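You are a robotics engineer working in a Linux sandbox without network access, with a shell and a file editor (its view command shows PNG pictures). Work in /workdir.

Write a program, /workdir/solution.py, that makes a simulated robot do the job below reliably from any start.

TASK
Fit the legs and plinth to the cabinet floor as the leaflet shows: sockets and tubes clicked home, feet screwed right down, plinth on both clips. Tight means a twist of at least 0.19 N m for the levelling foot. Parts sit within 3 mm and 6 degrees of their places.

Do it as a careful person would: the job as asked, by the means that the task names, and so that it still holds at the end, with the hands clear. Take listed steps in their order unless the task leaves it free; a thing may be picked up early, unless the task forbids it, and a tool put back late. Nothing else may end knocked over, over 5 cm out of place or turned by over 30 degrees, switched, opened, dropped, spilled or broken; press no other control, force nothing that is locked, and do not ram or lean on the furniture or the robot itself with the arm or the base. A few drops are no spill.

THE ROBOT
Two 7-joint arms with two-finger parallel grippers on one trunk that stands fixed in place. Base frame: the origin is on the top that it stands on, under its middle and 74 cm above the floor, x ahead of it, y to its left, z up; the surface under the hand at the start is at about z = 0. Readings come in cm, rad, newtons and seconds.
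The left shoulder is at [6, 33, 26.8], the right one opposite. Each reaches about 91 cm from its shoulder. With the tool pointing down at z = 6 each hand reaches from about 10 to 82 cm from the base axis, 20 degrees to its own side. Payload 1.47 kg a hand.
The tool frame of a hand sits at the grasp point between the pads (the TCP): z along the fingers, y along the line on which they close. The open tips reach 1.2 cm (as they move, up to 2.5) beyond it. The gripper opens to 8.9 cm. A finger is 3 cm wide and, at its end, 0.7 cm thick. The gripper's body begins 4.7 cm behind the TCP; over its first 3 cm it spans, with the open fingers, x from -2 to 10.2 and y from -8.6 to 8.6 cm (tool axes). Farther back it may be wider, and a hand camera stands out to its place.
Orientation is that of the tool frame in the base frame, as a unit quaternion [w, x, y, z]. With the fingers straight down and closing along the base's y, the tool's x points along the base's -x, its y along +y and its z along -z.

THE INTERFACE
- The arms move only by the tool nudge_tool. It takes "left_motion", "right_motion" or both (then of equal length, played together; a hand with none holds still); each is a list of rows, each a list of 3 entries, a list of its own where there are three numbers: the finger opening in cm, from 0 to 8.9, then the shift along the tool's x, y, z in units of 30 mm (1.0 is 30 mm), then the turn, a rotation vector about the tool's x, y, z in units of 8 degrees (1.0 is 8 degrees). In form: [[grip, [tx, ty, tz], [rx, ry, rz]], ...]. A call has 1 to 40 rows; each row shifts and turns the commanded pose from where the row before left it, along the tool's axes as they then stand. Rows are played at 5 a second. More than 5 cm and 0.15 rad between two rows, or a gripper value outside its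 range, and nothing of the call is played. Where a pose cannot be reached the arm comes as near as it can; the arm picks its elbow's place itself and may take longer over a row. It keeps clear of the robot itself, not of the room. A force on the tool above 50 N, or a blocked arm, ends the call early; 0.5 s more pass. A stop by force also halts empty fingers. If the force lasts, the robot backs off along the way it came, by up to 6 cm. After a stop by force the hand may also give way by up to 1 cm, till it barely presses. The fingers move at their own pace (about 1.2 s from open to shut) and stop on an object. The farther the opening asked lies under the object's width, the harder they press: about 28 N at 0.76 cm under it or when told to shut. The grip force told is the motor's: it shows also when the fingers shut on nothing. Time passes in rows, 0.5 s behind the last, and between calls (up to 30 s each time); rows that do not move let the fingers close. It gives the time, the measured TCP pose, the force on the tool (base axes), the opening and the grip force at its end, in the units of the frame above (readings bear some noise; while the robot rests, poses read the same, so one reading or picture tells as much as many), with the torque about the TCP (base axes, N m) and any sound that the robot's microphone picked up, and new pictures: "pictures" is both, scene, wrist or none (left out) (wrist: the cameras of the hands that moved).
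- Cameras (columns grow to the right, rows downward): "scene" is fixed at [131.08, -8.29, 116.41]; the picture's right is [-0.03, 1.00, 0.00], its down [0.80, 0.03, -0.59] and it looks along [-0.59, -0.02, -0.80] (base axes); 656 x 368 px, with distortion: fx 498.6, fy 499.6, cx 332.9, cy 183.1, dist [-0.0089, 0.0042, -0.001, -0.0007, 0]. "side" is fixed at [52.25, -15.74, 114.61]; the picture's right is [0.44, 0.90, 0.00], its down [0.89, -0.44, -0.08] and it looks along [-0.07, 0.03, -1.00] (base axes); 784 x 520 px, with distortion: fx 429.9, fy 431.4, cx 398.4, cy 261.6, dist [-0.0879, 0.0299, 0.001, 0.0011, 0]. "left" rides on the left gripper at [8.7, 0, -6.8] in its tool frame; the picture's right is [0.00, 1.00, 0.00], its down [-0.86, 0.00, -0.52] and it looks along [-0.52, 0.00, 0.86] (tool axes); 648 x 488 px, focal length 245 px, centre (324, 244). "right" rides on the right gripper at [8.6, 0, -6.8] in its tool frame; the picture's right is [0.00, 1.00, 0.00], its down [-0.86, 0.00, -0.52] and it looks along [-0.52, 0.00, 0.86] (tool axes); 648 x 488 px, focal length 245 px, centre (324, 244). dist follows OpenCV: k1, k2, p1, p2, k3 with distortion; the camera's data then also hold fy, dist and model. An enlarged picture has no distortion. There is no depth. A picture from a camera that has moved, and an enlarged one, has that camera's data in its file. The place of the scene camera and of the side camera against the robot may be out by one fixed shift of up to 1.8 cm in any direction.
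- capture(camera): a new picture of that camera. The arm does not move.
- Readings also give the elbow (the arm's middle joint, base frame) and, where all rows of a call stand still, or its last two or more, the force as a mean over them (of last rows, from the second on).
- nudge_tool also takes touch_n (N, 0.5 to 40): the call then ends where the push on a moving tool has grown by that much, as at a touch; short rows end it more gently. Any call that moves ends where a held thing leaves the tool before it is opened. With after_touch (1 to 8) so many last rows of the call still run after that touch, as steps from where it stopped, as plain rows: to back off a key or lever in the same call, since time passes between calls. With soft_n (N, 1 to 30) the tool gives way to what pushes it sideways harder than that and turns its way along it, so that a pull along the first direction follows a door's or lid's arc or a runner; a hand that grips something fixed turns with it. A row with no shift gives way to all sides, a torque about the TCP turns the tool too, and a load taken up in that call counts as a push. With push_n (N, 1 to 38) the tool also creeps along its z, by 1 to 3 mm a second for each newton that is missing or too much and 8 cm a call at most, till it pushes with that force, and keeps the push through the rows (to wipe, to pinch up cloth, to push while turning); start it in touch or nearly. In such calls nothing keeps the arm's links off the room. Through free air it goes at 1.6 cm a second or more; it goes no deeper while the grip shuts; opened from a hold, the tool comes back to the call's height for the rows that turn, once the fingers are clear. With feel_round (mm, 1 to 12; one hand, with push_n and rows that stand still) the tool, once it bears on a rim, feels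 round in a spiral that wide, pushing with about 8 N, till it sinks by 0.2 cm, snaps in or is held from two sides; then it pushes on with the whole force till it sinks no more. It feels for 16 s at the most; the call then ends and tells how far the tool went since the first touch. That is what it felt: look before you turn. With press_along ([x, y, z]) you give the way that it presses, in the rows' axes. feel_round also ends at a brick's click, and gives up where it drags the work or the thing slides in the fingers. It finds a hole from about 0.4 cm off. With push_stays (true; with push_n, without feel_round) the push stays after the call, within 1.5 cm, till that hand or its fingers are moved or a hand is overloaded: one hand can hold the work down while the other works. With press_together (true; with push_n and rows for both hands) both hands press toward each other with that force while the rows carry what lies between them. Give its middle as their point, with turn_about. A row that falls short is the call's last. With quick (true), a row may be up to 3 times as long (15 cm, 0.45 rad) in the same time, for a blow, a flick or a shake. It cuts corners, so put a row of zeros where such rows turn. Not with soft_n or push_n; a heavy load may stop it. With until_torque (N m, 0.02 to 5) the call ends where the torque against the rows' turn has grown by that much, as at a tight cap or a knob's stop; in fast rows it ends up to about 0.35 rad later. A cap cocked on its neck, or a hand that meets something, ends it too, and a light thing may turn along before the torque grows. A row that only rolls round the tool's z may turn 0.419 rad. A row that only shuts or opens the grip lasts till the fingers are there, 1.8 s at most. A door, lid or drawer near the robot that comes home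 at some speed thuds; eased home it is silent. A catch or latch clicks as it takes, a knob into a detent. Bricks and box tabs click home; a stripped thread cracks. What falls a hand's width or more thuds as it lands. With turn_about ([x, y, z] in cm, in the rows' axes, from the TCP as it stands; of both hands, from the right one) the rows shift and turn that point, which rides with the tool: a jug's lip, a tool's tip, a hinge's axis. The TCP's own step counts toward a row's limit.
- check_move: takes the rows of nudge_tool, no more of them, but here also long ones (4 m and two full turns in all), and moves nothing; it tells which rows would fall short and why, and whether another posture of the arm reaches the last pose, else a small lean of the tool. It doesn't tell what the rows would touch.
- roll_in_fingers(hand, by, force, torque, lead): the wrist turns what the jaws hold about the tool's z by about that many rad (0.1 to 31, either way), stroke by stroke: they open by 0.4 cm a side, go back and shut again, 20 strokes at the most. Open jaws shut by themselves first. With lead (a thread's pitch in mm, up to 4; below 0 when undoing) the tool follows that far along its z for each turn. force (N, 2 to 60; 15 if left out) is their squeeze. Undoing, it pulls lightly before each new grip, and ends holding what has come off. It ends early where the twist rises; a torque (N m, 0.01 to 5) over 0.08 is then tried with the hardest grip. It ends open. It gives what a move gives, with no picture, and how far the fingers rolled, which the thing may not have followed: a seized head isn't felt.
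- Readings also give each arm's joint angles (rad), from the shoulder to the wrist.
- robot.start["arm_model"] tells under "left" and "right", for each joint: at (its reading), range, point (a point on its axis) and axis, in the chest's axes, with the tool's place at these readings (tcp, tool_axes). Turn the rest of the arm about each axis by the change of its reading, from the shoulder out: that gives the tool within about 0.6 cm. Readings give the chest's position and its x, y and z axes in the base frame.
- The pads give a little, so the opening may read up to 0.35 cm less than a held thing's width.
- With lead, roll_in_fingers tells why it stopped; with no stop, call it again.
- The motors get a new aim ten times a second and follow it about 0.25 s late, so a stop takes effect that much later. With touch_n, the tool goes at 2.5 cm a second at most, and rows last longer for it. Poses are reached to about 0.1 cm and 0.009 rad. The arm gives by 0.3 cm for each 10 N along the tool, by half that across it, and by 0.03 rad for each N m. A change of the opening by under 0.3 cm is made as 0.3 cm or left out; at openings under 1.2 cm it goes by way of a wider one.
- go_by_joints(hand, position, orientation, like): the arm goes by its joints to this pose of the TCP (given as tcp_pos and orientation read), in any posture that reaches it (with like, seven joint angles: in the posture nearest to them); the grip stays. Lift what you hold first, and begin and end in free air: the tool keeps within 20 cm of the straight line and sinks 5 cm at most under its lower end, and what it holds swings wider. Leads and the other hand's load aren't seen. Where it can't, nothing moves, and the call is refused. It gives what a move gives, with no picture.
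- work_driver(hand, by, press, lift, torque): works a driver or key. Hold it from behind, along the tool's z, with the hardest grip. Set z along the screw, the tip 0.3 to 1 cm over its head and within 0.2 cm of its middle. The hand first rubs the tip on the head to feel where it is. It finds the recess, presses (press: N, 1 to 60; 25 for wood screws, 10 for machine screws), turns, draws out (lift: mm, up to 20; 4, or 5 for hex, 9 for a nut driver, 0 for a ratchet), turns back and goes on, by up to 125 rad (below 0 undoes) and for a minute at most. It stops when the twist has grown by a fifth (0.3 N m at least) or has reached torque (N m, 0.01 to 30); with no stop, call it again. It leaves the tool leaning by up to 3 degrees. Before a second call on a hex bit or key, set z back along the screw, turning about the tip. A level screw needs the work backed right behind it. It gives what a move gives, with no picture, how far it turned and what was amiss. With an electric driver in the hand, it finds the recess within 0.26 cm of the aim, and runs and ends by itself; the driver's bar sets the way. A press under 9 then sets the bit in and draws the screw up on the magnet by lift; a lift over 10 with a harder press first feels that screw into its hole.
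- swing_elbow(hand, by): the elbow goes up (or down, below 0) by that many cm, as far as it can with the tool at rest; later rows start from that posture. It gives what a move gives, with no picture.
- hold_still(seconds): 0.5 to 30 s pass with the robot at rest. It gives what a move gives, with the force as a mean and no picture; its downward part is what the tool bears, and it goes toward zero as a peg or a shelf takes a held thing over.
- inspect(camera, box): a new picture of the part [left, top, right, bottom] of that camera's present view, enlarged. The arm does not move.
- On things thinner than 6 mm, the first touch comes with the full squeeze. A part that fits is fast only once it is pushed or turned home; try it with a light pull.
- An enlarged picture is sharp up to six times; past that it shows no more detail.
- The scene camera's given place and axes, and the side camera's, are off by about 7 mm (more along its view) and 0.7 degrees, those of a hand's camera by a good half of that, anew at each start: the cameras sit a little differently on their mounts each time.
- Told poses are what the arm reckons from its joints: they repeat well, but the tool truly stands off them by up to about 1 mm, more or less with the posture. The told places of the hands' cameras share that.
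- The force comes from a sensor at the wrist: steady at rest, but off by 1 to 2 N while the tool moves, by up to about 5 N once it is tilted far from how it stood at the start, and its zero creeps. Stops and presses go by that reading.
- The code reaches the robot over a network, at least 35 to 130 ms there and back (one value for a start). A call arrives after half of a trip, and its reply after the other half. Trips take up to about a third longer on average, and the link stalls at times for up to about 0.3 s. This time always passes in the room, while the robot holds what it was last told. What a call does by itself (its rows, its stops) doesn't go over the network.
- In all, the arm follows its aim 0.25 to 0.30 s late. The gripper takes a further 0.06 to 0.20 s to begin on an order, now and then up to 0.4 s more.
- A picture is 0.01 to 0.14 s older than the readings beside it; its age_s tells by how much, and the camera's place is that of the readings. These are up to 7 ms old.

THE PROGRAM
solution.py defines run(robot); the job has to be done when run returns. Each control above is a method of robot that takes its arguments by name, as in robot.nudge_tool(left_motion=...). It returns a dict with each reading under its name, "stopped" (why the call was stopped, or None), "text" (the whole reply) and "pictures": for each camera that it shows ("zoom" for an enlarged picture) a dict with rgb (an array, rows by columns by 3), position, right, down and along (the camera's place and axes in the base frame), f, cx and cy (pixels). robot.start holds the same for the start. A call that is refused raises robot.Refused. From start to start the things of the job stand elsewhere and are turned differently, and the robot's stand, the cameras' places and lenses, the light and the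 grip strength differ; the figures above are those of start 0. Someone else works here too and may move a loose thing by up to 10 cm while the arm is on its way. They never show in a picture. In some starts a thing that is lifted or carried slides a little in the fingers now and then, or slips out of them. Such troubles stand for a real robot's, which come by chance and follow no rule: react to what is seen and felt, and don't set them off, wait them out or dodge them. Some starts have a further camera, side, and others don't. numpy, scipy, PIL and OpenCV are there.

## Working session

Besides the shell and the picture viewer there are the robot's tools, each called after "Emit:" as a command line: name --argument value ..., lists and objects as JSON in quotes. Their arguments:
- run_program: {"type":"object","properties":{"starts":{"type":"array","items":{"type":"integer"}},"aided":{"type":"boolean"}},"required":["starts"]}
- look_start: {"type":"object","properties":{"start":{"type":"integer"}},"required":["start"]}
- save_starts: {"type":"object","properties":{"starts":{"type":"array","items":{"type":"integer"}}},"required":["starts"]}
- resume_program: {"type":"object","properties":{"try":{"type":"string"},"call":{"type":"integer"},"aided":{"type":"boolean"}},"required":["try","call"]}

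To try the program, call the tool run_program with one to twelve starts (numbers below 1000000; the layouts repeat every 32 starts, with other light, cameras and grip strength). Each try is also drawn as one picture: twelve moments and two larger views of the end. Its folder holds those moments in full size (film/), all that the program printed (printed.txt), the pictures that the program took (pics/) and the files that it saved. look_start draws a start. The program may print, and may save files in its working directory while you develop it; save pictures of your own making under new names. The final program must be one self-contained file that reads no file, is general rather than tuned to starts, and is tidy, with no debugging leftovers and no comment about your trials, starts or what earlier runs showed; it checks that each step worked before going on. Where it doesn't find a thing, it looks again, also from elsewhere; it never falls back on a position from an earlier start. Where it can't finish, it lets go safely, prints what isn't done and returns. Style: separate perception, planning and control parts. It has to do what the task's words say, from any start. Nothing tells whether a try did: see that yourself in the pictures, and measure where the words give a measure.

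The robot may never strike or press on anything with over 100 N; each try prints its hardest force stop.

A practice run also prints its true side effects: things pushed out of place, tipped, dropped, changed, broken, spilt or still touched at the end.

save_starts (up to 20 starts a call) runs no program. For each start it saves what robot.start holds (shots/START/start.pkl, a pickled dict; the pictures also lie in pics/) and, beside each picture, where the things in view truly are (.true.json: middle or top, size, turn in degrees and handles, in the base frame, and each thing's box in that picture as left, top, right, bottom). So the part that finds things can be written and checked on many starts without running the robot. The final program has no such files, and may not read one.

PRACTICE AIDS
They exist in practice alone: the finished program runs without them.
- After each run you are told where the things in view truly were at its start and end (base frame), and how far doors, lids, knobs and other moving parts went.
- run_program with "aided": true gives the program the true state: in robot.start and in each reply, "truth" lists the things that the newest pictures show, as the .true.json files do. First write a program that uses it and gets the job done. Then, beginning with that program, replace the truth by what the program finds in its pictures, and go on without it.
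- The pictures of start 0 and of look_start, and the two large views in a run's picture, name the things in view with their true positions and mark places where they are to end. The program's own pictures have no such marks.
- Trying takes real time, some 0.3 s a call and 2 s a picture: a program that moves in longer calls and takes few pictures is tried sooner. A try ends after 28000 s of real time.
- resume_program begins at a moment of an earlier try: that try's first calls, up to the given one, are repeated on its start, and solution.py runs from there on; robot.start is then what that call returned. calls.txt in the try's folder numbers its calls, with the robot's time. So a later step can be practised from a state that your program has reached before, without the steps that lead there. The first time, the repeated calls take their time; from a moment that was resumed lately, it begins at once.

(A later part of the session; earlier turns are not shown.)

```bash
cd /workdir && sed -n 561,1090p solution.py
```

```text
    flipped = panel @ pose([*2 * STATIONS.mean(axis=0), 0]) @ turn(Z, np.pi)

    def whiteness(T):
        return np.nanmedian([view.colour_at(apply(T, margin)).min() for view in views])

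    return max(panel, flipped, key=whiteness)


def hidden_by(thing, points, eye, margin):
    """Which points the thing, grown by the margin, hides from the eye."""
    rays, reach = unit(eye - points), thing.shape.reach + max(margin, 0)
    along = np.einsum("ij,ij->i", thing.centre - points, rays)
    aside = np.linalg.norm(points + along[:, None] * rays - thing.centre, axis=1)
    first, last = np.maximum(along - reach, 0.12), np.minimum(along + reach, np.linalg.norm(eye - points, axis=1))
    near = np.flatnonzero((aside < reach) & (first < last))
    steps = np.linspace(first[near], last[near], int(14 + 2 * reach)).T
    hidden = np.zeros(len(points), bool)
    if len(near):
        hidden[near] = thing.depth(points[near, None] + steps[..., None] * rays[near, None], True).min(axis=1) < margin
    return hidden


def visible_edges(thing, view, others):
    """Points on the thing's edges that the view shows, and the edges' directions."""
    eye, spacing = view.pose[:3, 3], 0.2 + thing.shape.reach / 40
    edges = [piece.edges(apply(inverse(thing.pose), eye), min(spacing, 0.3 * piece.half.max()))
             for piece in thing.shape.pieces]
    points, along = (np.vstack(column) for column in zip(*edges))
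    points, along = apply(thing.pose, points), along @ thing.pose[:3, :3].T
    seen = np.flatnonzero(view.shows(points))
    for cover, margin in [(thing, -0.02)] + [(other, 0.1) for other in others]:
        seen = seen[~hidden_by(cover, points[seen], eye, margin)]
    return points[seen], along[seen]


STEPS = 16      # samples to each side of an edge


def edge_profiles(thing, view, others, freedoms, reach):
    """For each visible edge point: the contrast across the edge within `reach`, in STEPS steps to
    each side, and by how many steps each freedom shifts the edge."""
    points, along = visible_edges(thing, view, others)
    if not len(points):
        return np.zeros((0, 2 * STEPS + 1)), np.zeros((0, len(freedoms)))
    pixels, depths = view.project(points)
    tangents = unit(view.project(points + 0.01 * along)[0] - pixels)
    normals = tangents[:, ::-1] * (1, -1)
    step = np.maximum(reach * view.focal / depths / STEPS, 0.25)[:, None]
    line = pixels[:, None] + (np.arange(-STEPS, STEPS + 1) * step)[..., None] * normals[:, None]
    across, beside = (np.maximum(step, 1) * normals)[:, None], (1.5 * np.maximum(step, 1) * tangents)[:, None]
    outer, inner = (sum(sample(view.features, line + side * across + k * beside) for k in (-1, 0, 1)) / 3
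                    for side in (1, -1))
    change = (outer - inner) * (1, 1.5, 0.7)
    change[..., 0] /= 0.25 + (outer[..., 0] + inner[..., 0]) / 2
    contrast = np.linalg.norm(change, axis=2)
    contrast *= (sample(view.open_sight, line + 3 * across) * sample(view.open_sight, line - 3 * across)) > 0.99
    moved = points + 0.01 * (freedoms[:, None, :3] + np.cross(freedoms[:, None, 3:], points - thing.centre))
    return contrast, (100 * (view.project(moved)[0] - pixels) * normals / step).sum(axis=2).T


def best_step(merit, shifts, spread, rng):
    """Search at random, ever more narrowly, for the move that puts most edges on contrast."""
    best, rows = np.zeros(shifts.shape[1]), np.arange(len(merit))
    padded = np.pad(merit, ((0, 0), (1, 1)), constant_values=np.median(merit))
    for narrowing in (1, 0.45, 0.2, 0.08):
        tries = np.vstack([best, best + narrowing * spread * rng.uniform(-1, 1, (60 * len(best), len(best)))])
        columns = np.clip(np.round(tries @ shifts.T).astype(int) + STEPS + 1, 0, 2 * STEPS + 2)
        best = tries[np.argmax(padded[rows, columns].sum(axis=1))]
    return best


def ridges(contrast):
    """Where each profile of contrast has a peak, and the peak's place to a fraction of a step."""
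    left, middle, right = contrast[:, :-2], contrast[:, 1:-1], contrast[:, 2:]
    peak = (middle > left) & (middle >= right) & (left > 0) & (right > 0) & (middle > 0.06)
    peak &= middle > 0.6 * ndimage.maximum_filter1d(contrast, STEPS // 2 + 1)[:, 1:-1]
    places = np.arange(1 - STEPS, STEPS) + (right - left) / np.maximum(4 * middle - 2 * left - 2 * right, 1e-6)
    return np.where(peak, places, 1e3)


def fit_edges(thing, views, others, freedoms, reach):
    """Move the thing by up to about `reach` so that its edges lie on those in the views.

    A freedom is a shift and a turn about the thing's middle (six numbers). Gives the moved thing
    and the share of its edges that were found.
    """
    rng, found = np.random.default_rng(0), 0.0
    for span in [reach * share for share in (1, 0.7, 0.4) if reach * share > 0.25] + [0.25, 0.2]:
        profiles = [edge_profiles(thing, view, others, freedoms, span) for view in views]
        if sum(len(contrast) for contrast, _ in profiles) < 30:
            return thing, 0.0
        contrast, shifts = (np.vstack(column) for column in zip(*profiles))
        few = slice(None, None, len(contrast) // 400 + 1)
        move = best_step(contrast[few] / (contrast[few] + 0.2), shifts[few], 0.8 * span, rng)
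        places, damping = ridges(contrast), np.eye(len(move)) * (STEPS / span) ** 2
        move = np.linalg.solve(shifts.T @ shifts + 0.3 * damping, shifts.T @ shifts @ move)  # drop what no edge shows
        for _ in range(4):
            apart = places - (shifts @ move)[:, None]
            miss = apart[np.arange(len(apart)), np.abs(apart).argmin(axis=1)]
            weighted = shifts.T * np.exp(-(miss / 3) ** 2)
            move += np.linalg.solve(weighted @ shifts + damping, weighted @ miss)
        twist = move @ freedoms
        spin = Rotation.from_rotvec(twist[3:]).as_matrix()
        thing = Thing(thing.shape, pose(thing.centre + twist[:3], spin) @ pose(-thing.centre) @ thing.pose)
        found = np.mean(np.abs(miss) < 4)
    return thing, found


def freedoms_of(shape, shifts, turns=()):
    """Shifts along and turns about these axes, the turns scaled to move the shape's ends by about 1 cm."""
    return np.array([np.r_[axis, 0, 0, 0] for axis in shifts] + [np.r_[0, 0, 0, axis / shape.reach] for axis in turns])


def fit_resting(thing, views, others, reach):
    """Fit a thing that can only slide and turn on its support."""
    spins_unseen = thing.shape.symmetry == 0 and abs(thing.pose[2, 2]) > 0.99
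    return fit_edges(thing, views, others, freedoms_of(thing.shape, (X, Y), () if spins_unseen else (Z,)), reach)


def fit_leaning(thing, views, others):
    """Fit a thing that may be propped up on something, at any slant."""
    tilts = pose(thing.centre) @ np.vstack([turn(X, rad([0, -20, 20])), turn(Y, rad([-20, 20]))]) @ pose(-thing.centre)
    freedoms = freedoms_of(thing.shape, (X, Y, Z), (X, Y, Z))
    fits = [fit_edges(Thing(thing.shape, guess), views, others, freedoms, 1.0) for guess in tilts @ thing.pose]
    return fit_edges(max(fits, key=lambda fit: fit[1])[0], views, others, freedoms, 0.5)


def edge_count(thing, views, others):
    return sum(len(visible_edges(thing, view, others)[0]) for view in views)


def fit_held(thing, tool, views, others, knocked=False):
    """Fit a thing that may have slid or turned between the fingers.

    Unless the thing has been knocked, a move has to show clearly to be believed.
    """
    def moved(seen):
        return np.linalg.norm(seen.corners - thing.corners, axis=1).max()

    def merit(fit):
        in_sight = min(edge_count(fit[0], views, others) / max(expected, 70), 1)
        doubt = 0.04 if knocked or len(views) > 1 else 0.13
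        return (fit[1] - 0.3) * in_sight - doubt * np.sqrt(min(moved(fit[0]), 3))

    def best(guesses, reach, turns=()):
        freedoms = freedoms_of(shape, axes * [[1], [0.3], [1]], turns)
        return max((fit_edges(Thing(shape, guess), views, others, freedoms, reach) for guess in guesses), key=merit)

    shape, axes, pinch, start = thing.shape, tool[:3, :3].T, tool @ pose(1.2 * Z), thing.pose
    expected, pivots = edge_count(thing, views, others), [axes[1]] + [thing.pose[:3, 2]] * (shape is SOCKET)
    if expected < 38:
        return thing, 0.0
    steady = fit_edges(thing, views, others, freedoms_of(shape, 0.3 * axes), 0.2)
    if shape is PLINTH:
        start = best(raised(start, np.arange(0, -5, -1.5)), 1.2, pivots)[0].pose
        start = best(start @ pose(np.outer(np.arange(-10, 11, 2), X)), 1.2, pivots)[0].pose
    slid = best(pinch @ pose(np.outer([0, 1, -1], X + Z)) @ inverse(pinch) @ start, 1.2)[0]
    turned = best(pinch @ turn(Y, rad([0, 7, -7, 15, -15, 25, -25])) @ inverse(pinch) @ start, 1.2, pivots)[0]
    free = best([thing.pose, slid.pose, turned.pose], 0.4, pivots)
    has_moved = moved(free[0]) > 0.22 + shape.reach / 90 and merit(free) > merit(steady) + 0.06
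    if shape is PLINTH:     # seen whole and from two sides, it shows small moves too
        return best([free[0].pose if has_moved else thing.pose], 0.4, pivots)
    return free if has_moved else (thing, steady[1])


def fit_seated(thing, views, others):
    """Fit a part in its seat. A clip may have turned on its tube: the turn that explains most edges is taken."""
    turns = rad(np.arange(0, 360, 6 if thing.shape is CLIP else 360))
    return max((fit_resting(Thing(thing.shape, guess), views, others, 0.6) for guess in thing.pose @ turn(Z, turns)),
               key=lambda fit: (fit[1] - 0.3) * edge_count(fit[0], views, others))


def end_for_end(tube):
    return tube.pose @ pose(2 * TUBE.centre) @ turn(X, np.pi)


def tell_ends(tube, views, others):
    """A tube clicks in only with its tapered end. Gives its pose as it is and end for end, and how well each fits."""
    ways = [tube.pose, end_for_end(tube)]
    return ways, np.array([[fit_resting(Thing(TUBE, way), [view], others, 0.4)[1] for way in ways] for view in views])


CELL, LAYER = 0.33, 0.5     # the grain of the survey's maps, across and upward
BACKWARD = cv2.WARP_INVERSE_MAP | cv2.INTER_LINEAR


@lru_cache(maxsize=None)
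def marks(shape, rest):
    """Points just inside and just outside a shape that lies at the origin."""
    thing, rng, off = Thing(shape, shape.lying(rest)), np.random.default_rng(0), 0.5 + shape.reach / 25
    corners = apply(thing.pose, shape.vertices)
    low, high = corners.min(axis=0) - 2 * off, corners.max(axis=0) + 2 * off
    points = rng.uniform((*low[:2], shape.band[0]), (*high[:2], min(shape.band[1], high[2] - 2 * off)), (60000, 3))
    depth = thing.depth(points, hollow=shape is CLIP)
    outside = points[(depth > off) & (depth < 2 * off)][:600]
    beside = ~hidden_by(thing, outside, 1e3 * Z, 0.3) & ~hidden_by(thing, outside, -1e3 * Z, 0.3)
    return points[(depth < -0.15) & (depth > -off)][:90], outside[beside][:90]


def has_gone(thing, view, others):
    """Whether the view shows the table's colour where the thing should be, and not its edges."""
    points = apply(thing.pose @ inverse(thing.shape.lying(UPRIGHT)), marks(thing.shape, UPRIGHT)[0])
    points = points[view.shows(points)]
    for other in others:
        points = points[~hidden_by(other, points, view.pose[:3, 3], 0.2)]
    bare = len(points) > 40 and sample(view.likeness["any"], view.project(points)[0][None]).mean() < 55
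    return bare and fit_resting(thing, [view], others, 0.3)[1] < 0.45


def overlap(a, b):
    """How deep two things reach into each other; below 0 if they are apart."""
    if np.linalg.norm(a.centre - b.centre) > a.shape.reach + b.shape.reach + 2:
        return -2.0
    return -min(p.depth(apply(q.pose, np.vstack([q.shape.skin, *(piece.centre for piece in q.shape.pieces)]))).min()
                for p, q in ((a, b), (b, a)))


class Survey:
    """What several views together show of a rectangle of the table, given in some frame."""

    def __init__(self, views, frame, low, high):
        self.views, self.frame = views, frame @ pose([*low, 0])
        self.size = tuple((np.subtract(high, low) / CELL).astype(int).tolist())
        self.covers, self.layers = [], {}

    def allow_for(self, things):
        """Note things that hide what is behind them."""
        self.covers, self.layers = list(things), {}

    def layer(self, colour, number):
        """A map of how well the views agree that there is something of this colour at one height."""
        if (colour, number) not in self.layers:
            height, votes, weights = number * LAYER, 0.25, 0.5
            columns, rows = np.meshgrid(*(CELL * np.arange(n, dtype=np.float32) for n in self.size), sparse=True)
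            for view in self.views:
                T, eye = inverse(view.pose) @ self.frame, apply(inverse(self.frame), view.pose[:3, 3]).tolist()
                lens = np.c_[view.focal * np.eye(3, 2), [*view.middle, 1]]
                warp = lens @ np.c_[CELL * T[:3, :2], apply(T, height * Z)]
                like, weight = (cv2.warpPerspective(image, warp, self.size, flags=BACKWARD)
                                for image in (view.likeness[colour], view.open_sight))
                for thing in self.covers:
                    corners = apply(inverse(self.frame) @ thing.pose, thing.shape.vertices)
                    if corners[:, 2].max() > height:
                        stretch = (eye[2] - height) / np.clip(eye[2] - corners[:, 2:], 2, eye[2] - height)
                        blank_hull(weight, (eye + (corners - eye) * stretch)[:, :2] / CELL)
                far = ((columns - eye[0]) ** 2 + (rows - eye[1]) ** 2 + eye[2] ** 2) / 45 ** 2
                weight /= np.maximum(far * far, 1)
                votes, weights = votes + weight * like / 100, weights + weight
            self.layers[colour, number] = (votes / weights) ** 3
        return self.layers[colour, number]

    def mean_at(self, colour, points, beyond):
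        """A map of the mean agreement at these offsets from each cell; off the map it is `beyond`."""
        total = np.zeros(self.size[::-1], np.float32)
        for x, y, number in np.round(points / (CELL, CELL, LAYER)).astype(int):
            to, source = ((slice(max(b, 0), min(b, 0) or None), slice(max(a, 0), min(a, 0) or None))
                          for a, b in ((-x, -y), (x, y)))
            total[to] += self.layer(colour, number)[source] - beyond
        return total / len(points) + beyond

    def candidates(self, shape, colour, rest, floor):
        """The places where the shape may lie with this lean, the likeliest first."""
        inside, outside = marks(shape, rest)
        full_turn = 2 * np.pi / (1 if rest[0] % 180 else shape.symmetry or np.inf)
        spins = raised(turn(Z, spaced(0, full_turn, 0.8 / shape.reach + 0.02)), floor)
        best, best_spin = np.zeros(self.size[::-1], np.float32), np.zeros(self.size[::-1], int)
        for number, spin in enumerate(spins):
            score = self.mean_at(colour, apply(spin, inside), 0) - self.mean_at(colour, apply(spin, outside), 1)
            best_spin[score > best] = number
            best = np.maximum(best, score)
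< truncated lines 271-291 >
...     return thing.corners[:, 2].min() > -0.4 and all(overlap(thing, other) < 0.5 for other in things)

        guesses, tall = [], [thing for thing in known if not (fallen and thing.shape is PANEL)]
        for shape in dict.fromkeys(wanted):
            floors = {RACK_FLOOR if shape is PLINTH else 0.0, *[0.0, PANEL_TOP, TUBE_WIDTH * (shape is TUBE)] * fallen}
            for way in itertools.product(shape.colours.split()[:1 + fallen], shape.rests, floors):
                free = (thing for thing in self.candidates(shape, *way) if is_free(thing, tall))
                guesses += itertools.islice(free, 6 + len(wanted))
        guesses += [Thing(PLINTH, thing.pose @ turn(Z, np.pi)) for thing in guesses if thing.shape is PLINTH]
        guesses, missing, found = [self.refine(thing, tall) for thing in guesses], list(wanted), []
        open_guesses = (thing for thing, share in sorted(guesses, key=lambda guess: -guess[1])
                        if share > 0.28 and thing.shape in missing and is_free(thing, tall + found))
        for thing in itertools.islice(open_guesses, 8 + 2 * len(wanted)):
            thing, share = self.refine(thing, known + found, fallen)
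            if share > 0.5 and is_free(thing, known + found):
                found.append(thing)
                missing.remove(thing.shape)
        return found


def find_perched(shape, views, panel, known):
    """A part that has come to rest on the work, at any slant and height; or None."""
    def evidence_in(view, colour):
        evidence = view.open_sight * (np.float32(0.03) * view.likeness[colour] - 2)
        for thing in others:
            for piece in thing.shape.pieces * (thing.shape in SMALL):
                blank_hull(evidence, view.project(apply(thing.pose, piece.vertices))[0])
        return evidence

    def support(points):
        return sum(sample(evidence, view.project(points)[0]) for evidence, view in zip(maps, views))

    def backing(thing):
        return support(apply(thing.pose, body)[None]).mean() / len(views) * (thing.centre[2] > PANEL_TOP + 0.7)

    others, rng = [thing for thing in known if thing.shape is not PANEL], np.random.default_rng(0)
    maps = [evidence_in(view, shape.colours.split()[-1]) for view in views]
    spots = apply(panel, rng.uniform((-18, -17, PANEL_TOP + 1), (18, 16, 18), (400, 400, 3)))
    spots = spots.reshape(-1, 3)[np.argsort(-support(spots).ravel())[:200]]
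    poses = pose(spots, Rotation.random(24, rng).as_matrix()[:, None])      # each row is improved by itself
    body = apply(inverse(shape.lying(UPRIGHT)), marks(shape, UPRIGHT)[0])
    for spread in (1, 0.7, 0.5, 0.3, 0.15, 0):
        merits = support(apply(poses.reshape(-1, 4, 4), body - shape.centre)).sum(axis=1).reshape(poses.shape[:2])
        shifts, turns = rng.normal(0, spread, (2, 120, 3))
        trials = pose(0.5 * shifts, Rotation.from_rotvec(turns / shape.reach).as_matrix())
        poses = poses[np.arange(len(poses)), merits.argmax(axis=1), None] @ trials
    guesses = [Thing(shape, T @ pose(-shape.centre)) for T in poses[np.argsort(-merits.max(axis=1))[:16], 0]]
    fits = [fit_edges(guess, views, others, freedoms_of(shape, (X, Y, Z), (X, Y, Z)), 1.0) for guess in guesses]
    thing, share = fit_leaning(max(fits, key=lambda fit: fit[1] + backing(fit[0]))[0], views, others)
    return thing if share > 0.5 and backing(thing) > 0.25 else None


# ======================================================================================
# Planning
# ======================================================================================

class Kinematics:
    """One arm: joints that turn about z and y by turns. Planned postures keep the elbow up."""

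    def __init__(self, model, chest):
        points, axes = np.array(model["point"]) + chest, unit(np.array(model["axis"], float))
        self.low, self.high = np.array(model["range"]).T
        T, origins, signs = np.eye(4), [], []
        for point, axis, reading in zip(points, axes, model["at"]):
            origins.append(apply(T, point))
            signs.append(np.sign((T[:3, :3] @ axis).sum()))
            T = T @ pose(point) @ turn(axis, -reading) @ pose(-point)
        tool = T @ pose(np.array(model["tcp"]) + chest, np.array(model["tool_axes"]).T)
        self.signs, self.shoulder = np.array(signs), origins[1]
        self.upper_arm, self.forearm = origins[3] - origins[1], origins[5] - origins[3]
        self.hand, self.tool_turn = tool[:3, 3] - origins[5], turn(Z, heading(tool))

    def frames(self, joints):
        """The poses of the upper arm, the forearm, the wrist and the tool."""
        q = np.moveaxis(np.asarray(joints) * self.signs, -1, 0)
        upper = pose(self.shoulder) @ turn(Z, q[0]) @ turn(Y, q[1])
        fore = upper @ turn(Z, q[2]) @ pose(self.upper_arm) @ turn(Y, q[3])
        wrist = fore @ pose(self.forearm) @ turn(Z, q[4]) @ turn(Y, q[5])
        return upper, fore, wrist, wrist @ pose(self.hand) @ turn(Z, q[6]) @ self.tool_turn

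    def solve(self, tools, spare=0.075):
        """Joint angles for a stack of tool poses, and which of them leave the joints `spare` rad of travel."""
        a, b = np.linalg.norm(self.upper_arm), np.linalg.norm(self.forearm)
        bend_a, bend_b = (np.arctan2(v[0], v[2]) for v in (self.upper_arm, self.forearm))
        wanted = tools @ self.tool_turn.T
        wrist = tools[:, :3, 3] - self.hand[2] * tools[:, :3, 2] - self.shoulder
        for _ in range(14):
            out, span = np.hypot(wrist[:, 0], wrist[:, 1]), np.linalg.norm(wrist, axis=1)
            elbow = np.arccos(np.clip((span ** 2 - a * a - b * b) / (2 * a * b), -1, 1))
            q1 = np.arctan2(wrist[:, 1], wrist[:, 0])
            q2 = np.arctan2(out, wrist[:, 2]) - np.arctan2(b * np.sin(elbow), a + b * np.cos(elbow)) - bend_a
            q4 = elbow + bend_a - bend_b
            fore = turn(Z, q1) @ turn(Y, q2 + q4)
            rest = np.swapaxes(fore, 1, 2) @ wanted
            q5, q6 = np.arctan2(rest[:, 1, 2], rest[:, 0, 2]), lean(rest)
            miss = tools[:, :3, 3] - self.shoulder - apply(fore @ turn(Z, q5) @ turn(Y, q6), self.hand) - wrist
            wrist = wrist + 0.8 * miss
        q7 = np.arctan2(rest[:, 2, 1], -rest[:, 2, 0])
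        joints = np.column_stack([q1, q2, 0 * q1, q4, q5, q6, q7]) * self.signs
        within = np.all((joints > self.low + spare) & (joints < self.high - spare), axis=1)
        return joints, within & (np.linalg.norm(miss, axis=1) < 0.1) & (np.minimum(elbow, q6) > 0.17 + 2 * spare)

    def balls(self, joints):
        """The balls round the upper arm, the forearm and the wrist."""
        return [carry(T, b) for T, b in zip(self.frames(joints), (UPPER_ARM_BALLS, FOREARM_BALLS, WRIST_BALLS))]


PLENTY = 1.5        # clearances above this are not told apart
ARMS_APART = 8.2    # the robot keeps its arms this far from each other
OFF_COLUMN = 14.3   # and the middle of a palm this far from the axis of its arm's column


def clearance(balls, things):
    """The least gap between sets of balls (..., n, 4) and the things or the table, which counts fourfold."""
    flat = balls.reshape(-1, 4)
    gaps = np.minimum(4 * (flat[:, 2] - flat[:, 3]), PLENTY)
    for thing in things:
        offset = flat[:, :3] - thing.centre
        near = np.flatnonzero(np.einsum("ij,ij->i", offset, offset) < (thing.shape.reach + PLENTY + flat[:, 3]) ** 2)
        if len(near):
            gaps[near] = np.minimum(gaps[near], thing.depth(flat[near, :3]) - flat[near, 3])
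    return gaps.reshape(balls.shape[:-1]).min(axis=-1)


def ball_gap(a, b):
    apart = np.linalg.norm(a[..., :, None, :3] - b[..., None, :, :3], axis=-1)
    return (apart - a[..., :, None, 3] - b[..., None, :, 3]).min(axis=(-1, -2))


class Space:
    """The room that one arm has among the given things and the other arm; `barred` postures are no goals."""

    def __init__(self, kinematics, things, other_arm, barred=()):
        self.kinematics, self.things, self.other_arm, self.barred = kinematics, things, other_arm, barred

    def room_at(self, joints, hand, tools=None):
        """The clearance of the arm and of the balls `hand` (in the tool frame) in these postures."""
        upper, fore, wrist = self.kinematics.balls(joints)
        tools = self.kinematics.frames(joints)[-1] if tools is None else tools
        solid = [thing for thing in self.things if thing.shape is not EASEL]
        rooms = clearance(np.hstack([upper, fore, wrist]), solid), clearance(carry(tools, hand), self.things)
        bulk = np.concatenate([wrist, carry(tools, hand[::-4])], axis=1)
        apart = ball_gap(np.concatenate([upper, fore, bulk], axis=1), self.other_arm) - ARMS_APART
        palms = apply(tools, -7 * Z) - self.kinematics.shoulder
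        folded = np.linalg.norm(np.maximum(palms, (-np.inf, -np.inf, 0)), axis=1) - OFF_COLUMN
        return np.minimum.reduce([*rooms, apart, folded, ball_gap(bulk, upper)])

    def check(self, tools, hand):
        """Joint angles and clearance for tool poses of any array shape; out of reach is -PLENTY."""
        flat = tools.reshape(-1, 4, 4)
        joints, reachable = self.kinematics.solve(flat)
        room = np.full(len(flat), -PLENTY)
        if reachable.any():
            room[reachable] = self.room_at(joints[reachable], hand, flat[reachable])
        for posture in self.barred:
            room[np.all(np.abs(joints - posture) < (0.15,) * 6 + (0.8,), axis=1)] = -PLENTY
        return joints.reshape(tools.shape[:-2] + (7,)), room.reshape(tools.shape[:-2])

    def swing_is_clear(self, start, goal, hand, margin):
        """Whether the arm can go straight by its joints; near its ends it may be as tight as they are."""
        count = int(np.abs(goal - start).max() / 0.05) + 8
        path = np.linspace(start, goal, count)
        room = self.room_at(path, hand)
        tools = self.kinematics.frames(path)[-1]
        corners, heights = apply(tools, 5 * np.eye(3)), (carry(tools, hand) @ (0, 0, 1, -1)).min(axis=1)
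        gone = [np.linalg.norm(corners - corners[end], axis=2).max(axis=1) for end in (0, -1)]
        needed = np.minimum(room[0] + 0.12 * gone[0], room[-1] + 0.12 * gone[1]) - 0.15
        return np.all(room >= np.minimum(needed, margin)) and heights.min() > min(heights[0], heights[-1], 6) - 0.5

    def stopovers(self, start, goal, hand, margin):
        """Clear postures that a way between two others may pass: above them, and out over the table."""
        ends = np.array([start, goal])
        tools = self.kinematics.frames(ends)[-1]
        lifted = raised(tools[:, None], np.array([4, 8, 13, 19, 26]))
        drawn_back = tools[:, None] @ pose(np.outer([-6, -14], Z))
        spots = grid([32, 42], np.sign(self.kinematics.shoulder[1]) * np.array([0, 20]), [30])
        outward = pose(spots, tools[:, None, :3, :3])
        postures, reachable = self.kinematics.solve(np.hstack([lifted, drawn_back, outward]).reshape(-1, 4, 4))
        folded = np.vstack([ends - (0, back, 0, 0, 0, 0, 0) for back in (0.25, 0.5)])
        postures = np.vstack([postures[reachable], folded[folded[:, 1] > -1.3]])
        return postures[self.room_at(postures, hand) > min(margin, self.room_at(ends, hand).min())]

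    def ways_out(self, start, goal, hand, margin):
        """Postures that can be reached from a tight one in short steps: a random tree that grows toward the goal."""
        rng, tree = np.random.default_rng(0), start[None]
        for _ in range(250 if self.room_at(tree, hand + (0, 0, 0, 4))[0] < 0 else 0):
            aim = start + rng.uniform(0, 0.6) * (goal - start) + rng.normal(0, 0.4, 7) * (1, 1, 0, 1, 1, 1, 1)
            near = tree[np.linalg.norm(tree - aim, axis=1).argmin()]
            step, possible = self.kinematics.solve(self.kinematics.frames(near + 0.25 * unit(aim - near))[-1][None])
            if (len(tree) < 40 and possible[0] and self.room_at(step, hand)[0] > margin
                    and self.swing_is_clear(near, step[0], hand, margin)):
                tree = np.vstack([tree, step])
        return tree[1:]

    def route(self, start, goal, hand):
        """Postures to pass on the shortest clear way from start to goal, or None."""
        if self.swing_is_clear(start, goal, hand, 1.2):
            return [goal]
        for margin, cornered in ((1.2, False), (0.5, False), (0.5, True), (0.1, True)):
            nodes = np.vstack([start, goal, self.stopovers(start, goal, hand, margin)])
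            if cornered:
                nodes = np.vstack([nodes, *(self.ways_out(*ends, hand, margin) for ends in (nodes[:2], nodes[1::-1]))])
            steps = np.abs(nodes[:, None] - nodes)
            lengths = 0.5 + steps.max(axis=2) + 0.2 * steps.sum(axis=2)
            clear = lru_cache(maxsize=None)(lambda a, b: self.swing_is_clear(nodes[a], nodes[b], hand, margin))
            while (onward := dijkstra(lengths, indices=1, return_predecessors=True)[1])[0] >= 0:
                way = [0]
                while way[-1] != 1 and clear(way[-1], onward[way[-1]]):
                    way.append(onward[way[-1]])
                if way[-1] == 1:
                    return list(nodes[way[1:]])
                lengths[way[-1], onward[way[-1]]] = lengths[onward[way[-1]], way[-1]] = 0
        return None


def viewpoints(space, camera, joints, target, count, span=42.0, aside=0, slants=(12, 20, 28)):
    """Up to `count` postures from which the camera sees the target from well spread directions.

    With `aside`, the camera looks that many degrees to the left and right of the target by turns.
    """
    choices = np.arange(0, 360, 20), slants, [0, -40, 40, -80, 80, 180], np.unique([-aside, aside])
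    around, slant, roll, pan = (rad(angles).ravel() for angles in np.meshgrid(*choices))
    eyes = (pose(target) @ turn(Z, around) @ turn(Y, slant) @ pose(span * Z) @ turn(Z, roll - np.pi / 2)
            @ turn(Y, pan) @ turn(X, np.pi - rad(10)))
    postures, room = space.check(eyes @ inverse(camera), hand_balls(FULL_OPEN))
    hidden = np.any([hidden_by(thing, eyes[:, :3, 3], target + Z, 0.6) for thing in space.things], axis=0)
    merit = np.where(room > 1.2, -0.05 * np.abs(roll) - 0.6 * hidden, -np.inf)
    chosen, sights = [], eyes[:, :3, 3] / span
    spread = 0.3 * slant - 0.05 * np.abs(postures - joints).max(axis=1)
    while len(chosen) < count and np.isfinite(merit).any():
        chosen.append(np.argmax(merit + spread + np.sign(pan) * (-1) ** (len(chosen) // 2)))
        merit[chosen[-1]] = -np.inf
        spread = np.linalg.norm(sights[:, None] - sights[chosen], axis=2).min(axis=1)
    tours = [postures[list(order)] for order in itertools.permutations(chosen)]
    return list(min(tours, key=lambda t: np.abs(np.diff(np.vstack([joints, t]), axis=0)).max(axis=1, initial=0).sum()))


def nearest_posture(space, joints, tools, hand):
    """Of these tool poses, the index and posture of a clear one that takes little movement; or None."""
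    postures, room = space.check(np.stack([tools, raised(tools, -2.0)]), hand)
```

```bash
cd /workdir && sed -n 1091,1560p solution.py
```

```text
    wound_up = np.maximum(np.abs(postures[0, :, 6]) - 2.4, 0)
    effort = np.abs(postures[0] - joints).sum(axis=1) - 4 * room[0] + 10 * wound_up
    effort[(room[0] < 0.1) | (room[1] <= -PLENTY)] = np.inf
    return (effort.argmin(), postures[0, effort.argmin()]) if np.isfinite(effort).any() else None


BACK_OFF = 5.0              # from the grasp up to where the hand looks at the part
STEEPEST = rad(62)          # the most that the tool leans from pointing down


@dataclass
class Transfer:
    """How a thing is taken and where it is put."""
    merit: float
    hand: str
    grasp: np.ndarray       # the tool's pose in the thing's frame
    width: float
    opening: float
    target: np.ndarray


def tilt(tools):
    return np.pi - lean(tools)


def backed_off(tools, length=BACK_OFF):
    """Tool poses drawn back along the steepest way that lies in the plane of the fingers."""
    closing = tools[..., :3, 1]
    return pose(length * unit(Z - closing[..., 2:] * closing)) @ tools


def look_alikes(shape, poses, step=15):
    """These poses of a shape and those, turned about its axis, that serve as well."""
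    spins = turn(Z, rad(np.arange(0, 360, 360 / shape.symmetry if shape.symmetry else step)))
    return (np.reshape(poses, (-1, 1, 4, 4)) @ spins).reshape(-1, 4, 4)


def nearest_alike(thing, target):
    """The pose that serves as the target and takes the least turning of the thing."""
    alikes = look_alikes(thing.shape, target, step=0.5)
    return alikes[np.argmax(np.einsum("nij,ij->n", alikes[:, :3, :3], thing.pose[:3, :3]))]


@lru_cache(maxsize=None)
def grasps_of(shape, hold):
    """The width of a pinch, the tool poses in the shape's frame that make it and touch nothing else,
    and for each how much of the pads' width has hold of the thing (0 to 1)."""
    piece = shape.pieces[hold.piece]
    width, root = 2 * piece.half[:2].min(), piece.centre * (1, 1, 0)
    spins = [spin for spin in range(0, 360, 10 if piece.round else 90)
             if 2 * piece.half[1 - spin // 90 % 2] < width + 0.01]
    pitches = [pitch for pitch in np.arange(-180, 180, 7.5) if hold.pitches[0] <= pitch <= hold.pitches[1]]
    spin, pitch, _ = rad(grid(spins, pitches, [0])).T
    grasps = (pose(root + hold.height * Z) @ turn(Z, spin) @ DOWN @ turn(Y, pitch)
              @ pose([hold.aside, 0, hold.depth - tip_reach(width)]))
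    balls = carry(grasps, hand_balls(width))
    gaps = [other.depth(balls[..., :3]) - balls[..., 3] + 0.2 * (other is piece) for other in shape.pieces]
    axis = apply(inverse(grasps), root + np.outer(spaced(*piece.z, 0.05), Z))
    pinched = np.mean((np.abs(axis[..., 0]) < 1.5) & (axis[..., 2] < tip_reach(width) - 0.1), axis=1)
    firmness = np.minimum(pinched * max(piece.half[2] / 1.5, 1), 1)
    good = (np.min(gaps, axis=(0, 2)) > 0.15) & (firmness > 0.3)
    if hold in BY_THE_PIN:      # the fingers have to close along the way that the pin swings
        good &= grasps[:, :3, 0] @ unit(root) >= 0.5
    return width, grasps[good], firmness[good]


def room_to_take(space, tools, width):
    """For each tool pose: the posture, the clearance on the way in, and the opening that gives it."""
    joints, room = space.check(np.stack([tools, backed_off(tools)]), PALM_BALLS)
    room, opening = room.min(axis=0), np.zeros(len(tools))
    good = np.flatnonzero(room > 0)
    if len(good):
        way_in, slacks = np.stack([tools[good], backed_off(tools[good], 3.5)]), np.array([1.0, 0.5, 0.25])
        rooms = [np.minimum(clearance(carry(way_in, hand_balls(width + 2 * slack)), space.things).min(axis=0), slack)
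                 for slack in slacks]
        shut = clearance(carry(tools[good], hand_balls(width)), [])
        room[good] = np.minimum.reduce([room[good], np.max(rooms, axis=0), shut])
        opening[good] = width + 2 * slacks[np.argmax(rooms, axis=0)]
    return joints[0], room, opening


def room_to_put(space, tools, width, stroke):
    """For each tool pose: the posture, and the clearance on the way down by `stroke` and out again."""
    joints, room = space.check(raised(tools[:, None], np.array([0, stroke / 2, stroke])), hand_balls(width + 0.8))
    return joints[:, 0], room.min(axis=1)


def opening_to_leave(thing, tool, width):
    """The opening with which the fingers are drawn back: wider than the whole thing if they would catch on it."""
    way_out = np.array([backed_off(tool, length) for length in spaced(0, BACK_OFF, 0.3)])
    if thing.depth(carry(way_out, hand_balls(width + 0.8))[..., :3]).min() < -0.1:
        width = 2 * np.abs(apply(inverse(tool), thing.corners)[:, 1]).max()
    return width + 0.8


def worth(room):
    return np.where(room > 0.12, np.minimum(room, 0.45) + 0.2 * np.minimum(room, 1), -np.inf)


def plan_put(space, joints, held, width, targets, stroke):
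    """Of the target poses for a thing in the hand, the one that is easiest to put it in, or None."""
    tools = targets @ inverse(held)
    ends, room = room_to_put(space, tools, width, stroke)
    merits = worth(room + 0.1) - 0.2 * tilt(tools) - 0.1 * np.abs(ends - joints).max(axis=1)
    return targets[merits.argmax()] if np.isfinite(merits.max()) else None


def plan_transfer(spaces, thing, targets, stroke, holds=None):
    """The best way for either hand to bring the thing to one of the target poses, or None."""
    shape, best, ideal = thing.shape, Transfer(-1e9, *[None] * 5), 1.5 * worth(PLENTY)
    start = thing.pose
    for hold, (hand, space) in itertools.product(holds or shape.holds, spaces.items()):
        width, grasps, firmness = grasps_of(shape, hold)
        tilts = np.arccos(np.clip(-grasps[:, :3, 2] @ targets[:, 2, :3].T, -1, 1))
        put_costs = np.where(tilts < STEEPEST, 0.12 * (tilts + tilts ** 2), np.inf)
        put_costs += 0.1 * np.maximum(grasps[:, :3, 0] @ targets[:, 2, :3].T, 0)    # a camera on top sees less
        costs = 0.3 * (1 - firmness) + 0.15 * tilt(start @ grasps) ** 2 + 0.3 * np.abs(grasps[:, :3, 1] @ start[2, :3])
        bounds = np.where(tilt(start @ grasps) < STEEPEST, ideal - costs - put_costs.min(axis=1), -np.inf)
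        for batch in np.array_split(np.argsort(-bounds), 16):
            batch = batch[bounds[batch] > best.merit + 0.04]
            if not len(batch):
                break
            postures, rooms, openings = room_to_take(space, start @ grasps[batch], width)
            ease = worth(rooms) - np.maximum(np.abs(postures[:, 0]) - 1.7, 0)       # the mast bars the way backward
            hopes = bounds[batch] - worth(PLENTY) + ease
            for n in np.argsort(-hopes)[:8]:
                allowed = np.flatnonzero(np.isfinite(put_costs[batch[n]]))
                if hopes[n] > best.merit + 0.02:
                    ends, room = room_to_put(space, targets[allowed] @ grasps[batch[n]], width, stroke)
                    merits = (ease[n] + 0.5 * worth(room) - costs[batch[n]] - put_costs[batch[n], allowed]
                              - 0.01 * np.abs(ends - postures[n]).sum(axis=1))
                    if merits.max() > best.merit:
                        best = Transfer(merits.max(), hand, grasps[batch[n]], width, openings[n],
                                        targets[allowed[merits.argmax()]])
    return best if best.hand else None


def way_up(space, panel, tool, hand):
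    """The tool pose that a load is lifted to: near the table's front edge, as far inland as there is room."""
    top, inland = backed_off(tool), panel[:3, 1]
    for shift in np.arange(TABLE_EDGE + 11 - (tool - panel)[:3, 3] @ inland, 1, -1.5):
        path = np.linspace(tool, pose(shift * inland) @ top, 16)[2:]
        if np.all(space.check(path, hand)[1] > np.linspace(0.3, 0.9, len(path))):
            return path[-1]
    return top


def way_inland(space, panel, joints, goal, hand):
    """For a load taken near the table's front edge: a posture to pass, well over the table, if there is one."""
    ends = np.vstack([joints, space.kinematics.solve(goal[None])[0]])
    start, end = apply(inverse(panel), space.kinematics.frames(ends)[-1][:, :3, 3])
    if start[1] > -4 or abs(end[0] - start[0]) < 12:
        return []
    spots = apply(panel, grid([0.75 * start[0] + 0.25 * end[0]], [0], max(start[2], end[2]) + np.array([0, 4])))
    turned = space.kinematics.frames(0.65 * ends[0] + 0.35 * ends[1])[-1][:3, :3]
    postures, room = space.check(pose(spots, turned), hand)
    between = np.abs(postures - ends.mean(axis=0)) < np.ptp(ends, axis=0) / 2 + 0.8
    return postures[(room > 1.2) & between.all(axis=1)][:1]


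def plinth_lane(place, start, target):
    """The poses that the plinth passes on its way from its rack round the legs to beside its place, or back."""
    lane = list(place @ pose([(-33, -9, 0), (-30, 2.5, 0), (0, 2.5, 0)]))
    nearest = np.argmin(distance(np.array(lane), start))
    if distance(target, place) < 8:
        return lane[nearest:]
    return lane[nearest::-1] * bool(distance(start, target) > 5) + [target]


def free_spots(panel, things, near):
    """A few places, on the panel or beside it, where a part can be set down: roomy ones near a point first."""
    beside = [grid([-24, -28, 24, 28, 32], np.arange(-3, 25, 3), [0]), grid(np.arange(-21, 22, 3), [23, 27], [0])]
    spots = apply(panel, np.vstack([grid([0], [-1.5], [PANEL_TOP]), *beside]))
    room = np.min([thing.depth(spots + 2.5 * Z) for thing in things if thing.shape is not PANEL], axis=0)
    merit = np.where(room > 6.5, np.minimum(room, 11) - 0.08 * np.linalg.norm(spots - near, axis=1), -np.inf)
    chosen = []
    while len(chosen) < 4 and np.isfinite(merit).any():
        chosen.append(spots[merit.argmax()])
        merit[np.linalg.norm(spots - chosen[-1], axis=1) < 12] = -np.inf
    return chosen


def resting_poses(shape, rest, spot):
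    """For each of twelve headings, the poses in which a shape can lie at a spot with this lean."""
    return pose(spot) @ turn(Z, rad(np.arange(0, 360, 30)))[:, None] @ look_alikes(shape, shape.lying(rest), 10)


def plan_staging(spaces, thing, spots, serves):
    """A transfer that sets the thing down in the open, upright if possible, in a pose that `serves`; or None."""
    shape, choices = thing.shape, filter(None, (thing.shape.holds, thing.shape.makeshifts))
    for holds, rest, spot in itertools.product(choices, shape.rests + shape.tips, spots):
        headings = resting_poses(shape, rest, spot + 0.8 * Z * (rest in shape.tips))
        if rest == UPRIGHT and shape.symmetry != 1:
            headings = headings[None, :, 0]
        transfer = plan_transfer(spaces, thing, np.vstack(headings), BACK_OFF, holds)
        if transfer and not serves(Thing(shape, transfer.target)):
            headings = [poses for poses in headings if serves(Thing(shape, poses[0]))]
            transfer = headings and plan_transfer(spaces, thing, np.vstack(headings), BACK_OFF, holds)
        if transfer:
            return transfer
    return None


def plan_shove(space, panel, thing, length=6.0):
    """The tool poses before and after a push with shut fingers that brings a thing into the open; or None."""
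    def shifted(way, by):
        return Thing(thing.shape, pose(by * way[:3, 0]) @ thing.pose)

    def openness(way):
        skin = apply(shifted(way, length).pose, thing.shape.skin)
        to_edge = apply(inverse(panel), skin)[:, 1] - TABLE_EDGE - 4
        return np.minimum(np.min([to_edge] + [other.depth(skin) for other in space.things], axis=0), 4).mean()

    ways = turn(Z, np.arctan2(thing.pose[1, 2], thing.pose[0, 2]) + rad(np.arange(0, 360, 15)))
    hands = (turn(Z, rad([90, 270, 0, 180])) @ DOWN @ turn(Y, rad([0, 25, -25]))[:, None]).reshape(-1, 4, 4)
    for way in sorted(ways, key=openness, reverse=True)[:16]:
        if any(overlap(shifted(way, by), other) > 0.3 for by in spaced(1, length + 1, 2) for other in space.things):
            continue
        behind = thing.centre + way[:3, 0] * (((thing.corners - thing.centre) @ way[:3, 0]).min() - 2.2)
        tips = grid(behind[:1], behind[1:2], thing.corners[:, 2].min() + np.array([0.7, 1.2, 2.2]))
        starts = (pose(tips)[:, None] @ way @ hands @ pose(-tip_reach(0) * Z)).reshape(-1, 4, 4)
        stroke = np.stack([raised(starts, BACK_OFF), starts, pose((length + 1) * way[:3, 0]) @ starts])
        room = np.vstack([space.check(stroke, hand_balls(0))[1], clearance(carry(stroke[:2], hand_balls(0)), [thing])])
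        if len(good := np.flatnonzero(room.min(axis=0) > 0.25)):
            return tuple(stroke[1:, good[0]])
    return None


# ======================================================================================
# Control
# ======================================================================================

ATTEMPTS = 10       # at any one step
STILL = [0.0, 0.0, 0.0]
PARKING = {"left": pose([28, 52, 36]) @ turn(Z, rad(220)) @ DOWN,
           "right": pose([38, -42, 38]) @ turn(Z, rad(165)) @ DOWN}


class Arm:
    """One arm with its gripper and camera. `readings` is shared with the other arm."""

    def __init__(self, robot, hand, readings):
        self.robot, self.hand, self.readings = robot, hand, readings
        self.kinematics = Kinematics(readings["arm_model"][hand], np.array(readings["chest position"]))
        self.parked = self.kinematics.solve(PARKING[hand][None])[0][0]
        self.first_view = View(readings["pictures"][hand], None, self.gap, None)
        self.camera = Camera(inverse(self.tool) @ self.first_view.told)
        self.asked_gap, self.clicks = FULL_OPEN, 0
        self.knocked = False    # whether the load has met something since it was taken
        self.barred = []        # postures that the arm could not get to
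        self.load, self.held, self.width = None, None, 0.0     # the thing held, its pose in the tool frame, its width

    @property
    def tool(self):
        quaternion = np.roll(self.readings[f"{self.hand}_orientation"], -1)
        return pose(self.readings[f"{self.hand}_tcp_pos"], Rotation.from_quat(quaternion).as_matrix())

    @property
    def joints(self):
        return np.array(self.readings[f"{self.hand}_joint angles"])

    @property
    def gap(self):
        return round(float(np.clip(self.readings[f"{self.hand}_finger_gap"], 0, FULL_OPEN)), 1)

    def outline(self):
        """The balls round the hand and what it holds, in the tool frame."""
        load = [as_balls(apply(self.held, self.load.shape.skin))] if self.load else []
        return np.vstack(load + [hand_balls(self.gap)])

    def body(self, joints):
        """The balls round the whole arm in a posture."""
        hand = np.vstack([(0, -4, 0, 3), (0, 4, 0, 3), knuckle_balls(FULL_OPEN), PALM_BALLS[-10:]])
        return np.vstack([*self.kinematics.balls(joints), carry(self.kinematics.frames(joints)[-1], hand)])

    def call(self, control, **arguments):
        try:
            reply = getattr(self.robot, control)(**arguments)
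        except self.robot.Refused as refusal:
            raise Refusal(f"the robot refused {control}: {refusal}") from refusal
        self.readings.update(reply)
        self.clicks += reply["text"].count("snap")
        if self.load:
            self.load.pose = self.tool @ self.held
            if self.gap < self.width - 0.55:
                name, self.load = self.load.shape.name, None
                raise Setback(f"the {name} has left the fingers")
        return reply

    def play(self, rows, **options):
        return self.call("nudge_tool", **{f"{self.hand}_motion": rows}, **options)

    def is_at(self, goal, within):
        return distance(self.tool, goal) < within and np.linalg.norm(rotation_between(self.tool, goal)) < within / 5

    def rows_to(self, goal, step):
        """Rows of at most `step` cm that lead straight to a tool pose."""
        shift, spin = apply(inverse(self.tool), goal[:3, 3]), rotation_between(self.tool, goal)
        count = min(int(max(np.linalg.norm(shift) / step, np.linalg.norm(spin) / 0.1)) + 1, 40)
        return [[self.asked_gap, (Rotation.from_rotvec(-spin * n / count).apply(shift) / count / 3).tolist(),
                 (np.degrees(spin) / count / 8).tolist()] for n in range(count)]

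    def move(self, goal, step=2.0, touch=None):
        """Go straight to a tool pose. With `touch`, stop at that force and tell whether it was met."""
        for _ in range(3):
            stopped = self.play(self.rows_to(goal, step), **({"touch_n": touch} if touch else {}))["stopped"]
            if "left the tool" in (stopped or ""):      # the fingers still hold it, or only came off a rim
                self.wait(0.5)
                stopped = None
            if stopped and touch:
                return True
            if self.is_at(goal, 0.6):
                return False
            if stopped:
                raise Setback(f"the {self.hand} hand fell short of its goal ({stopped})")
        raise Refusal(f"the {self.hand} hand cannot get to its goal")

    def settle(self, goal):
        """Go straight to a tool pose, and correct what the arm falls short of it."""
        for _ in range(3):
            if not self.is_at(goal, 0.04):
                self.move(goal)

    def swing(self, joints, splits=5):
        """Go to a posture by the joints. A swing that the robot refuses is made in halves, a short one straight."""
        goal = self.kinematics.frames(joints)[-1]
        try:
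            reply = self.call("go_by_joints", hand=self.hand, position=goal[:3, 3].tolist(), like=joints.tolist(),
                              orientation=np.roll(Rotation.from_matrix(goal[:3, :3]).as_quat(), 1).tolist())
        except Refusal:
            if np.abs(joints - self.joints).max() < 0.25:
                return self.move(goal)
            if not splits:
                raise
            self.swing((self.joints + joints) / 2, splits - 1)
            return self.swing(joints, splits - 1)
        if not self.is_at(goal, 1.0):
            self.wait(1.0)
            if not (splits and "left the tool" in (reply["stopped"] or "")):
                raise Setback(f"the {self.hand} arm stopped on its way ({reply['stopped']})")
            self.swing(joints, splits - 1)

    def wait(self, seconds):
        self.call("hold_still", seconds=seconds)

    def set_gap(self, gap):
        gap = float(min(gap, FULL_OPEN))
        if abs(gap - self.asked_gap) > 0.05:
            detour = [gap + (0.7 if gap < 5 else -0.7)] if abs(gap - self.asked_gap) < 0.35 else []
            self.asked_gap = gap
            self.play([[opening, STILL, STILL] for opening in detour + [gap]])

    def grasp(self, thing, held, width):
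        self.set_gap(max(width - 1.0, 0) if width > 2.5 else 0)
        if not -0.5 < self.gap - width < 0.25:
            raise Setback(f"the fingers shut to {self.gap} cm on the {thing.shape.name}")
        self.load, self.held, self.width, self.knocked = thing, held, width, False

    def release(self):
        thing, self.load = self.load, None
        self.set_gap(opening_to_leave(thing, self.tool, self.width))

    def push(self, force, **options):
        """Push straight down with this force."""
        down = (-self.tool[2, :3]).tolist()
        self.play([[self.asked_gap, STILL, STILL]] * 12, push_n=force, press_along=down, **options)

    def press_until_click(self):
        """Press down ever harder, to about 40 N. The first and last part go by slow steps, which cannot overshoot."""
        self.play(self.rows_to(raised(self.tool, -0.9), 0.1))
        for force in (25, 31):
            if not self.clicks:
                self.push(force, soft_n=2)
        if not self.clicks:
            self.play(self.rows_to(raised(self.tool, -0.8), 0.04), touch_n=10)

    def roll(self, angle, **options):
        count = int(abs(angle) / 0.4) + 1
        return self.play([[self.asked_gap, STILL, [0.0, 0.0, float(np.degrees(angle)) / count / 8]]] * count, **options)

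    def look(self, other, points=None):
        """A view from the hand's camera, enlarged round the points if some are given."""
        if points is None:
            picture = self.call("capture", camera=self.hand)["pictures"][self.hand]
        else:
            lens, local = self.first_view, apply(inverse(self.tool @ self.camera.told @ self.camera.error), points)
            pixels = local[:, :2] / np.maximum(local[:, 2:], 1) * lens.focal + lens.middle
            box = np.r_[np.clip(pixels.min(axis=0) - 25, 0, lens.size - 60),
                        np.clip(pixels.max(axis=0) + 25, 60, lens.size)]
            picture = self.call("inspect", camera=self.hand, box=box.astype(int).tolist())["pictures"]["zoom"]
        arms = np.vstack([other.body(other.joints), self.kinematics.balls(self.joints)[0]])
        return View(picture, self.camera, self.gap, arms)


class Fitter:
    """Does the job step by step, and keeps track of where the things are."""

    def __init__(self, robot):
        readings = dict(robot.start)
        self.arms = {hand: Arm(robot, hand, readings) for hand in HANDS}
        self.things = [Thing(shape, pose()) for shape in (MAST, BEHIND, UNSEEN)]
        self.things += [Thing(COLUMN, pose(arm.kinematics.shoulder * (1, 1, 0))) for arm in self.arms.values()]
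        self.panels = {}        # the panel's pose as each arm reckons it
        self.missing = [SOCKET, TUBE, FOOT] * 4 + [CLIP] * 2
        self.placed = {}        # (shape, station) -> the thing that was put there
        self.doubted = []       # things that may not be where they were last seen
        self.misled = []        # tool poses from which things did not look as expected
        self.studied = []       # tubes whose ends have been told apart
        self.active = self.arms["right"]    # the arm that last took something
        self.to_do = [(shape, station) for shape in SEATS for station in range({CLIP: 2, PLINTH: 1}.get(shape, 4))]

    # ---- getting about

    def other(self, arm):
        return next(other for other in self.arms.values() if other is not arm)

    def without(self, *things):
        return [thing for thing in self.things if thing not in things]

    def of(self, *shapes):
        return [thing for thing in self.things if thing.shape in shapes]

    def loose(self, shapes=SEATS):
        return [thing for thing in self.without(*self.placed.values()) if thing.shape in shapes]

    def space(self, arm, *ignored):
        """The arm's room once the other arm, unless it holds something, is parked."""
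        other = self.other(arm)
        body = other.body(other.joints if other.load else other.parked)
        return Space(arm.kinematics, self.without(arm.load, *ignored), body, arm.barred)

    def travel(self, arm, joints):
        other = self.other(arm)
        space = Space(arm.kinematics, self.without(arm.load), other.body(other.joints))
        route = space.route(arm.joints, joints, arm.outline())
        try:
            if route is None:
                raise Refusal(f"the {arm.hand} arm has no clear way")
            for posture in route:
                arm.swing(posture)
        except Refusal:
            arm.barred.append(joints)
            raise

    def park(self, arm):
        if not arm.is_at(PARKING[arm.hand], 1.0):
            self.travel(arm, arm.parked)

    def go_to(self, arm, tool):
        joints, reachable = arm.kinematics.solve(tool[None], spare=0.01)
        if not reachable[0]:
            raise Refusal(f"the {arm.hand} arm cannot reach its goal")
        self.travel(arm, joints[0])

    def go_over(self, thing, gap):
        """Bring a hand upright over a thing's axis, its fingertips 1 cm above the top; gives the arm and the pose."""
        top = thing.pose @ pose((2 * thing.shape.centre[2] + tip_reach(gap) + 1.0) * Z)
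        tools = top @ turn(Z, rad(np.arange(0, 360, 15))) @ DOWN
        for arm in (self.active, self.other(self.active)):
            if found := nearest_posture(self.space(arm), arm.joints, tools, hand_balls(gap)):
                self.active = arm
                self.park(self.other(arm))
                arm.set_gap(gap)
                self.travel(arm, found[1])
                return arm, tools[found[0]]
        raise Setback(f"there is no room for a hand over the {thing.shape.name}")

    # ---- finding things

    def tour(self, arm, target, count, details=(None,), **placing):
```

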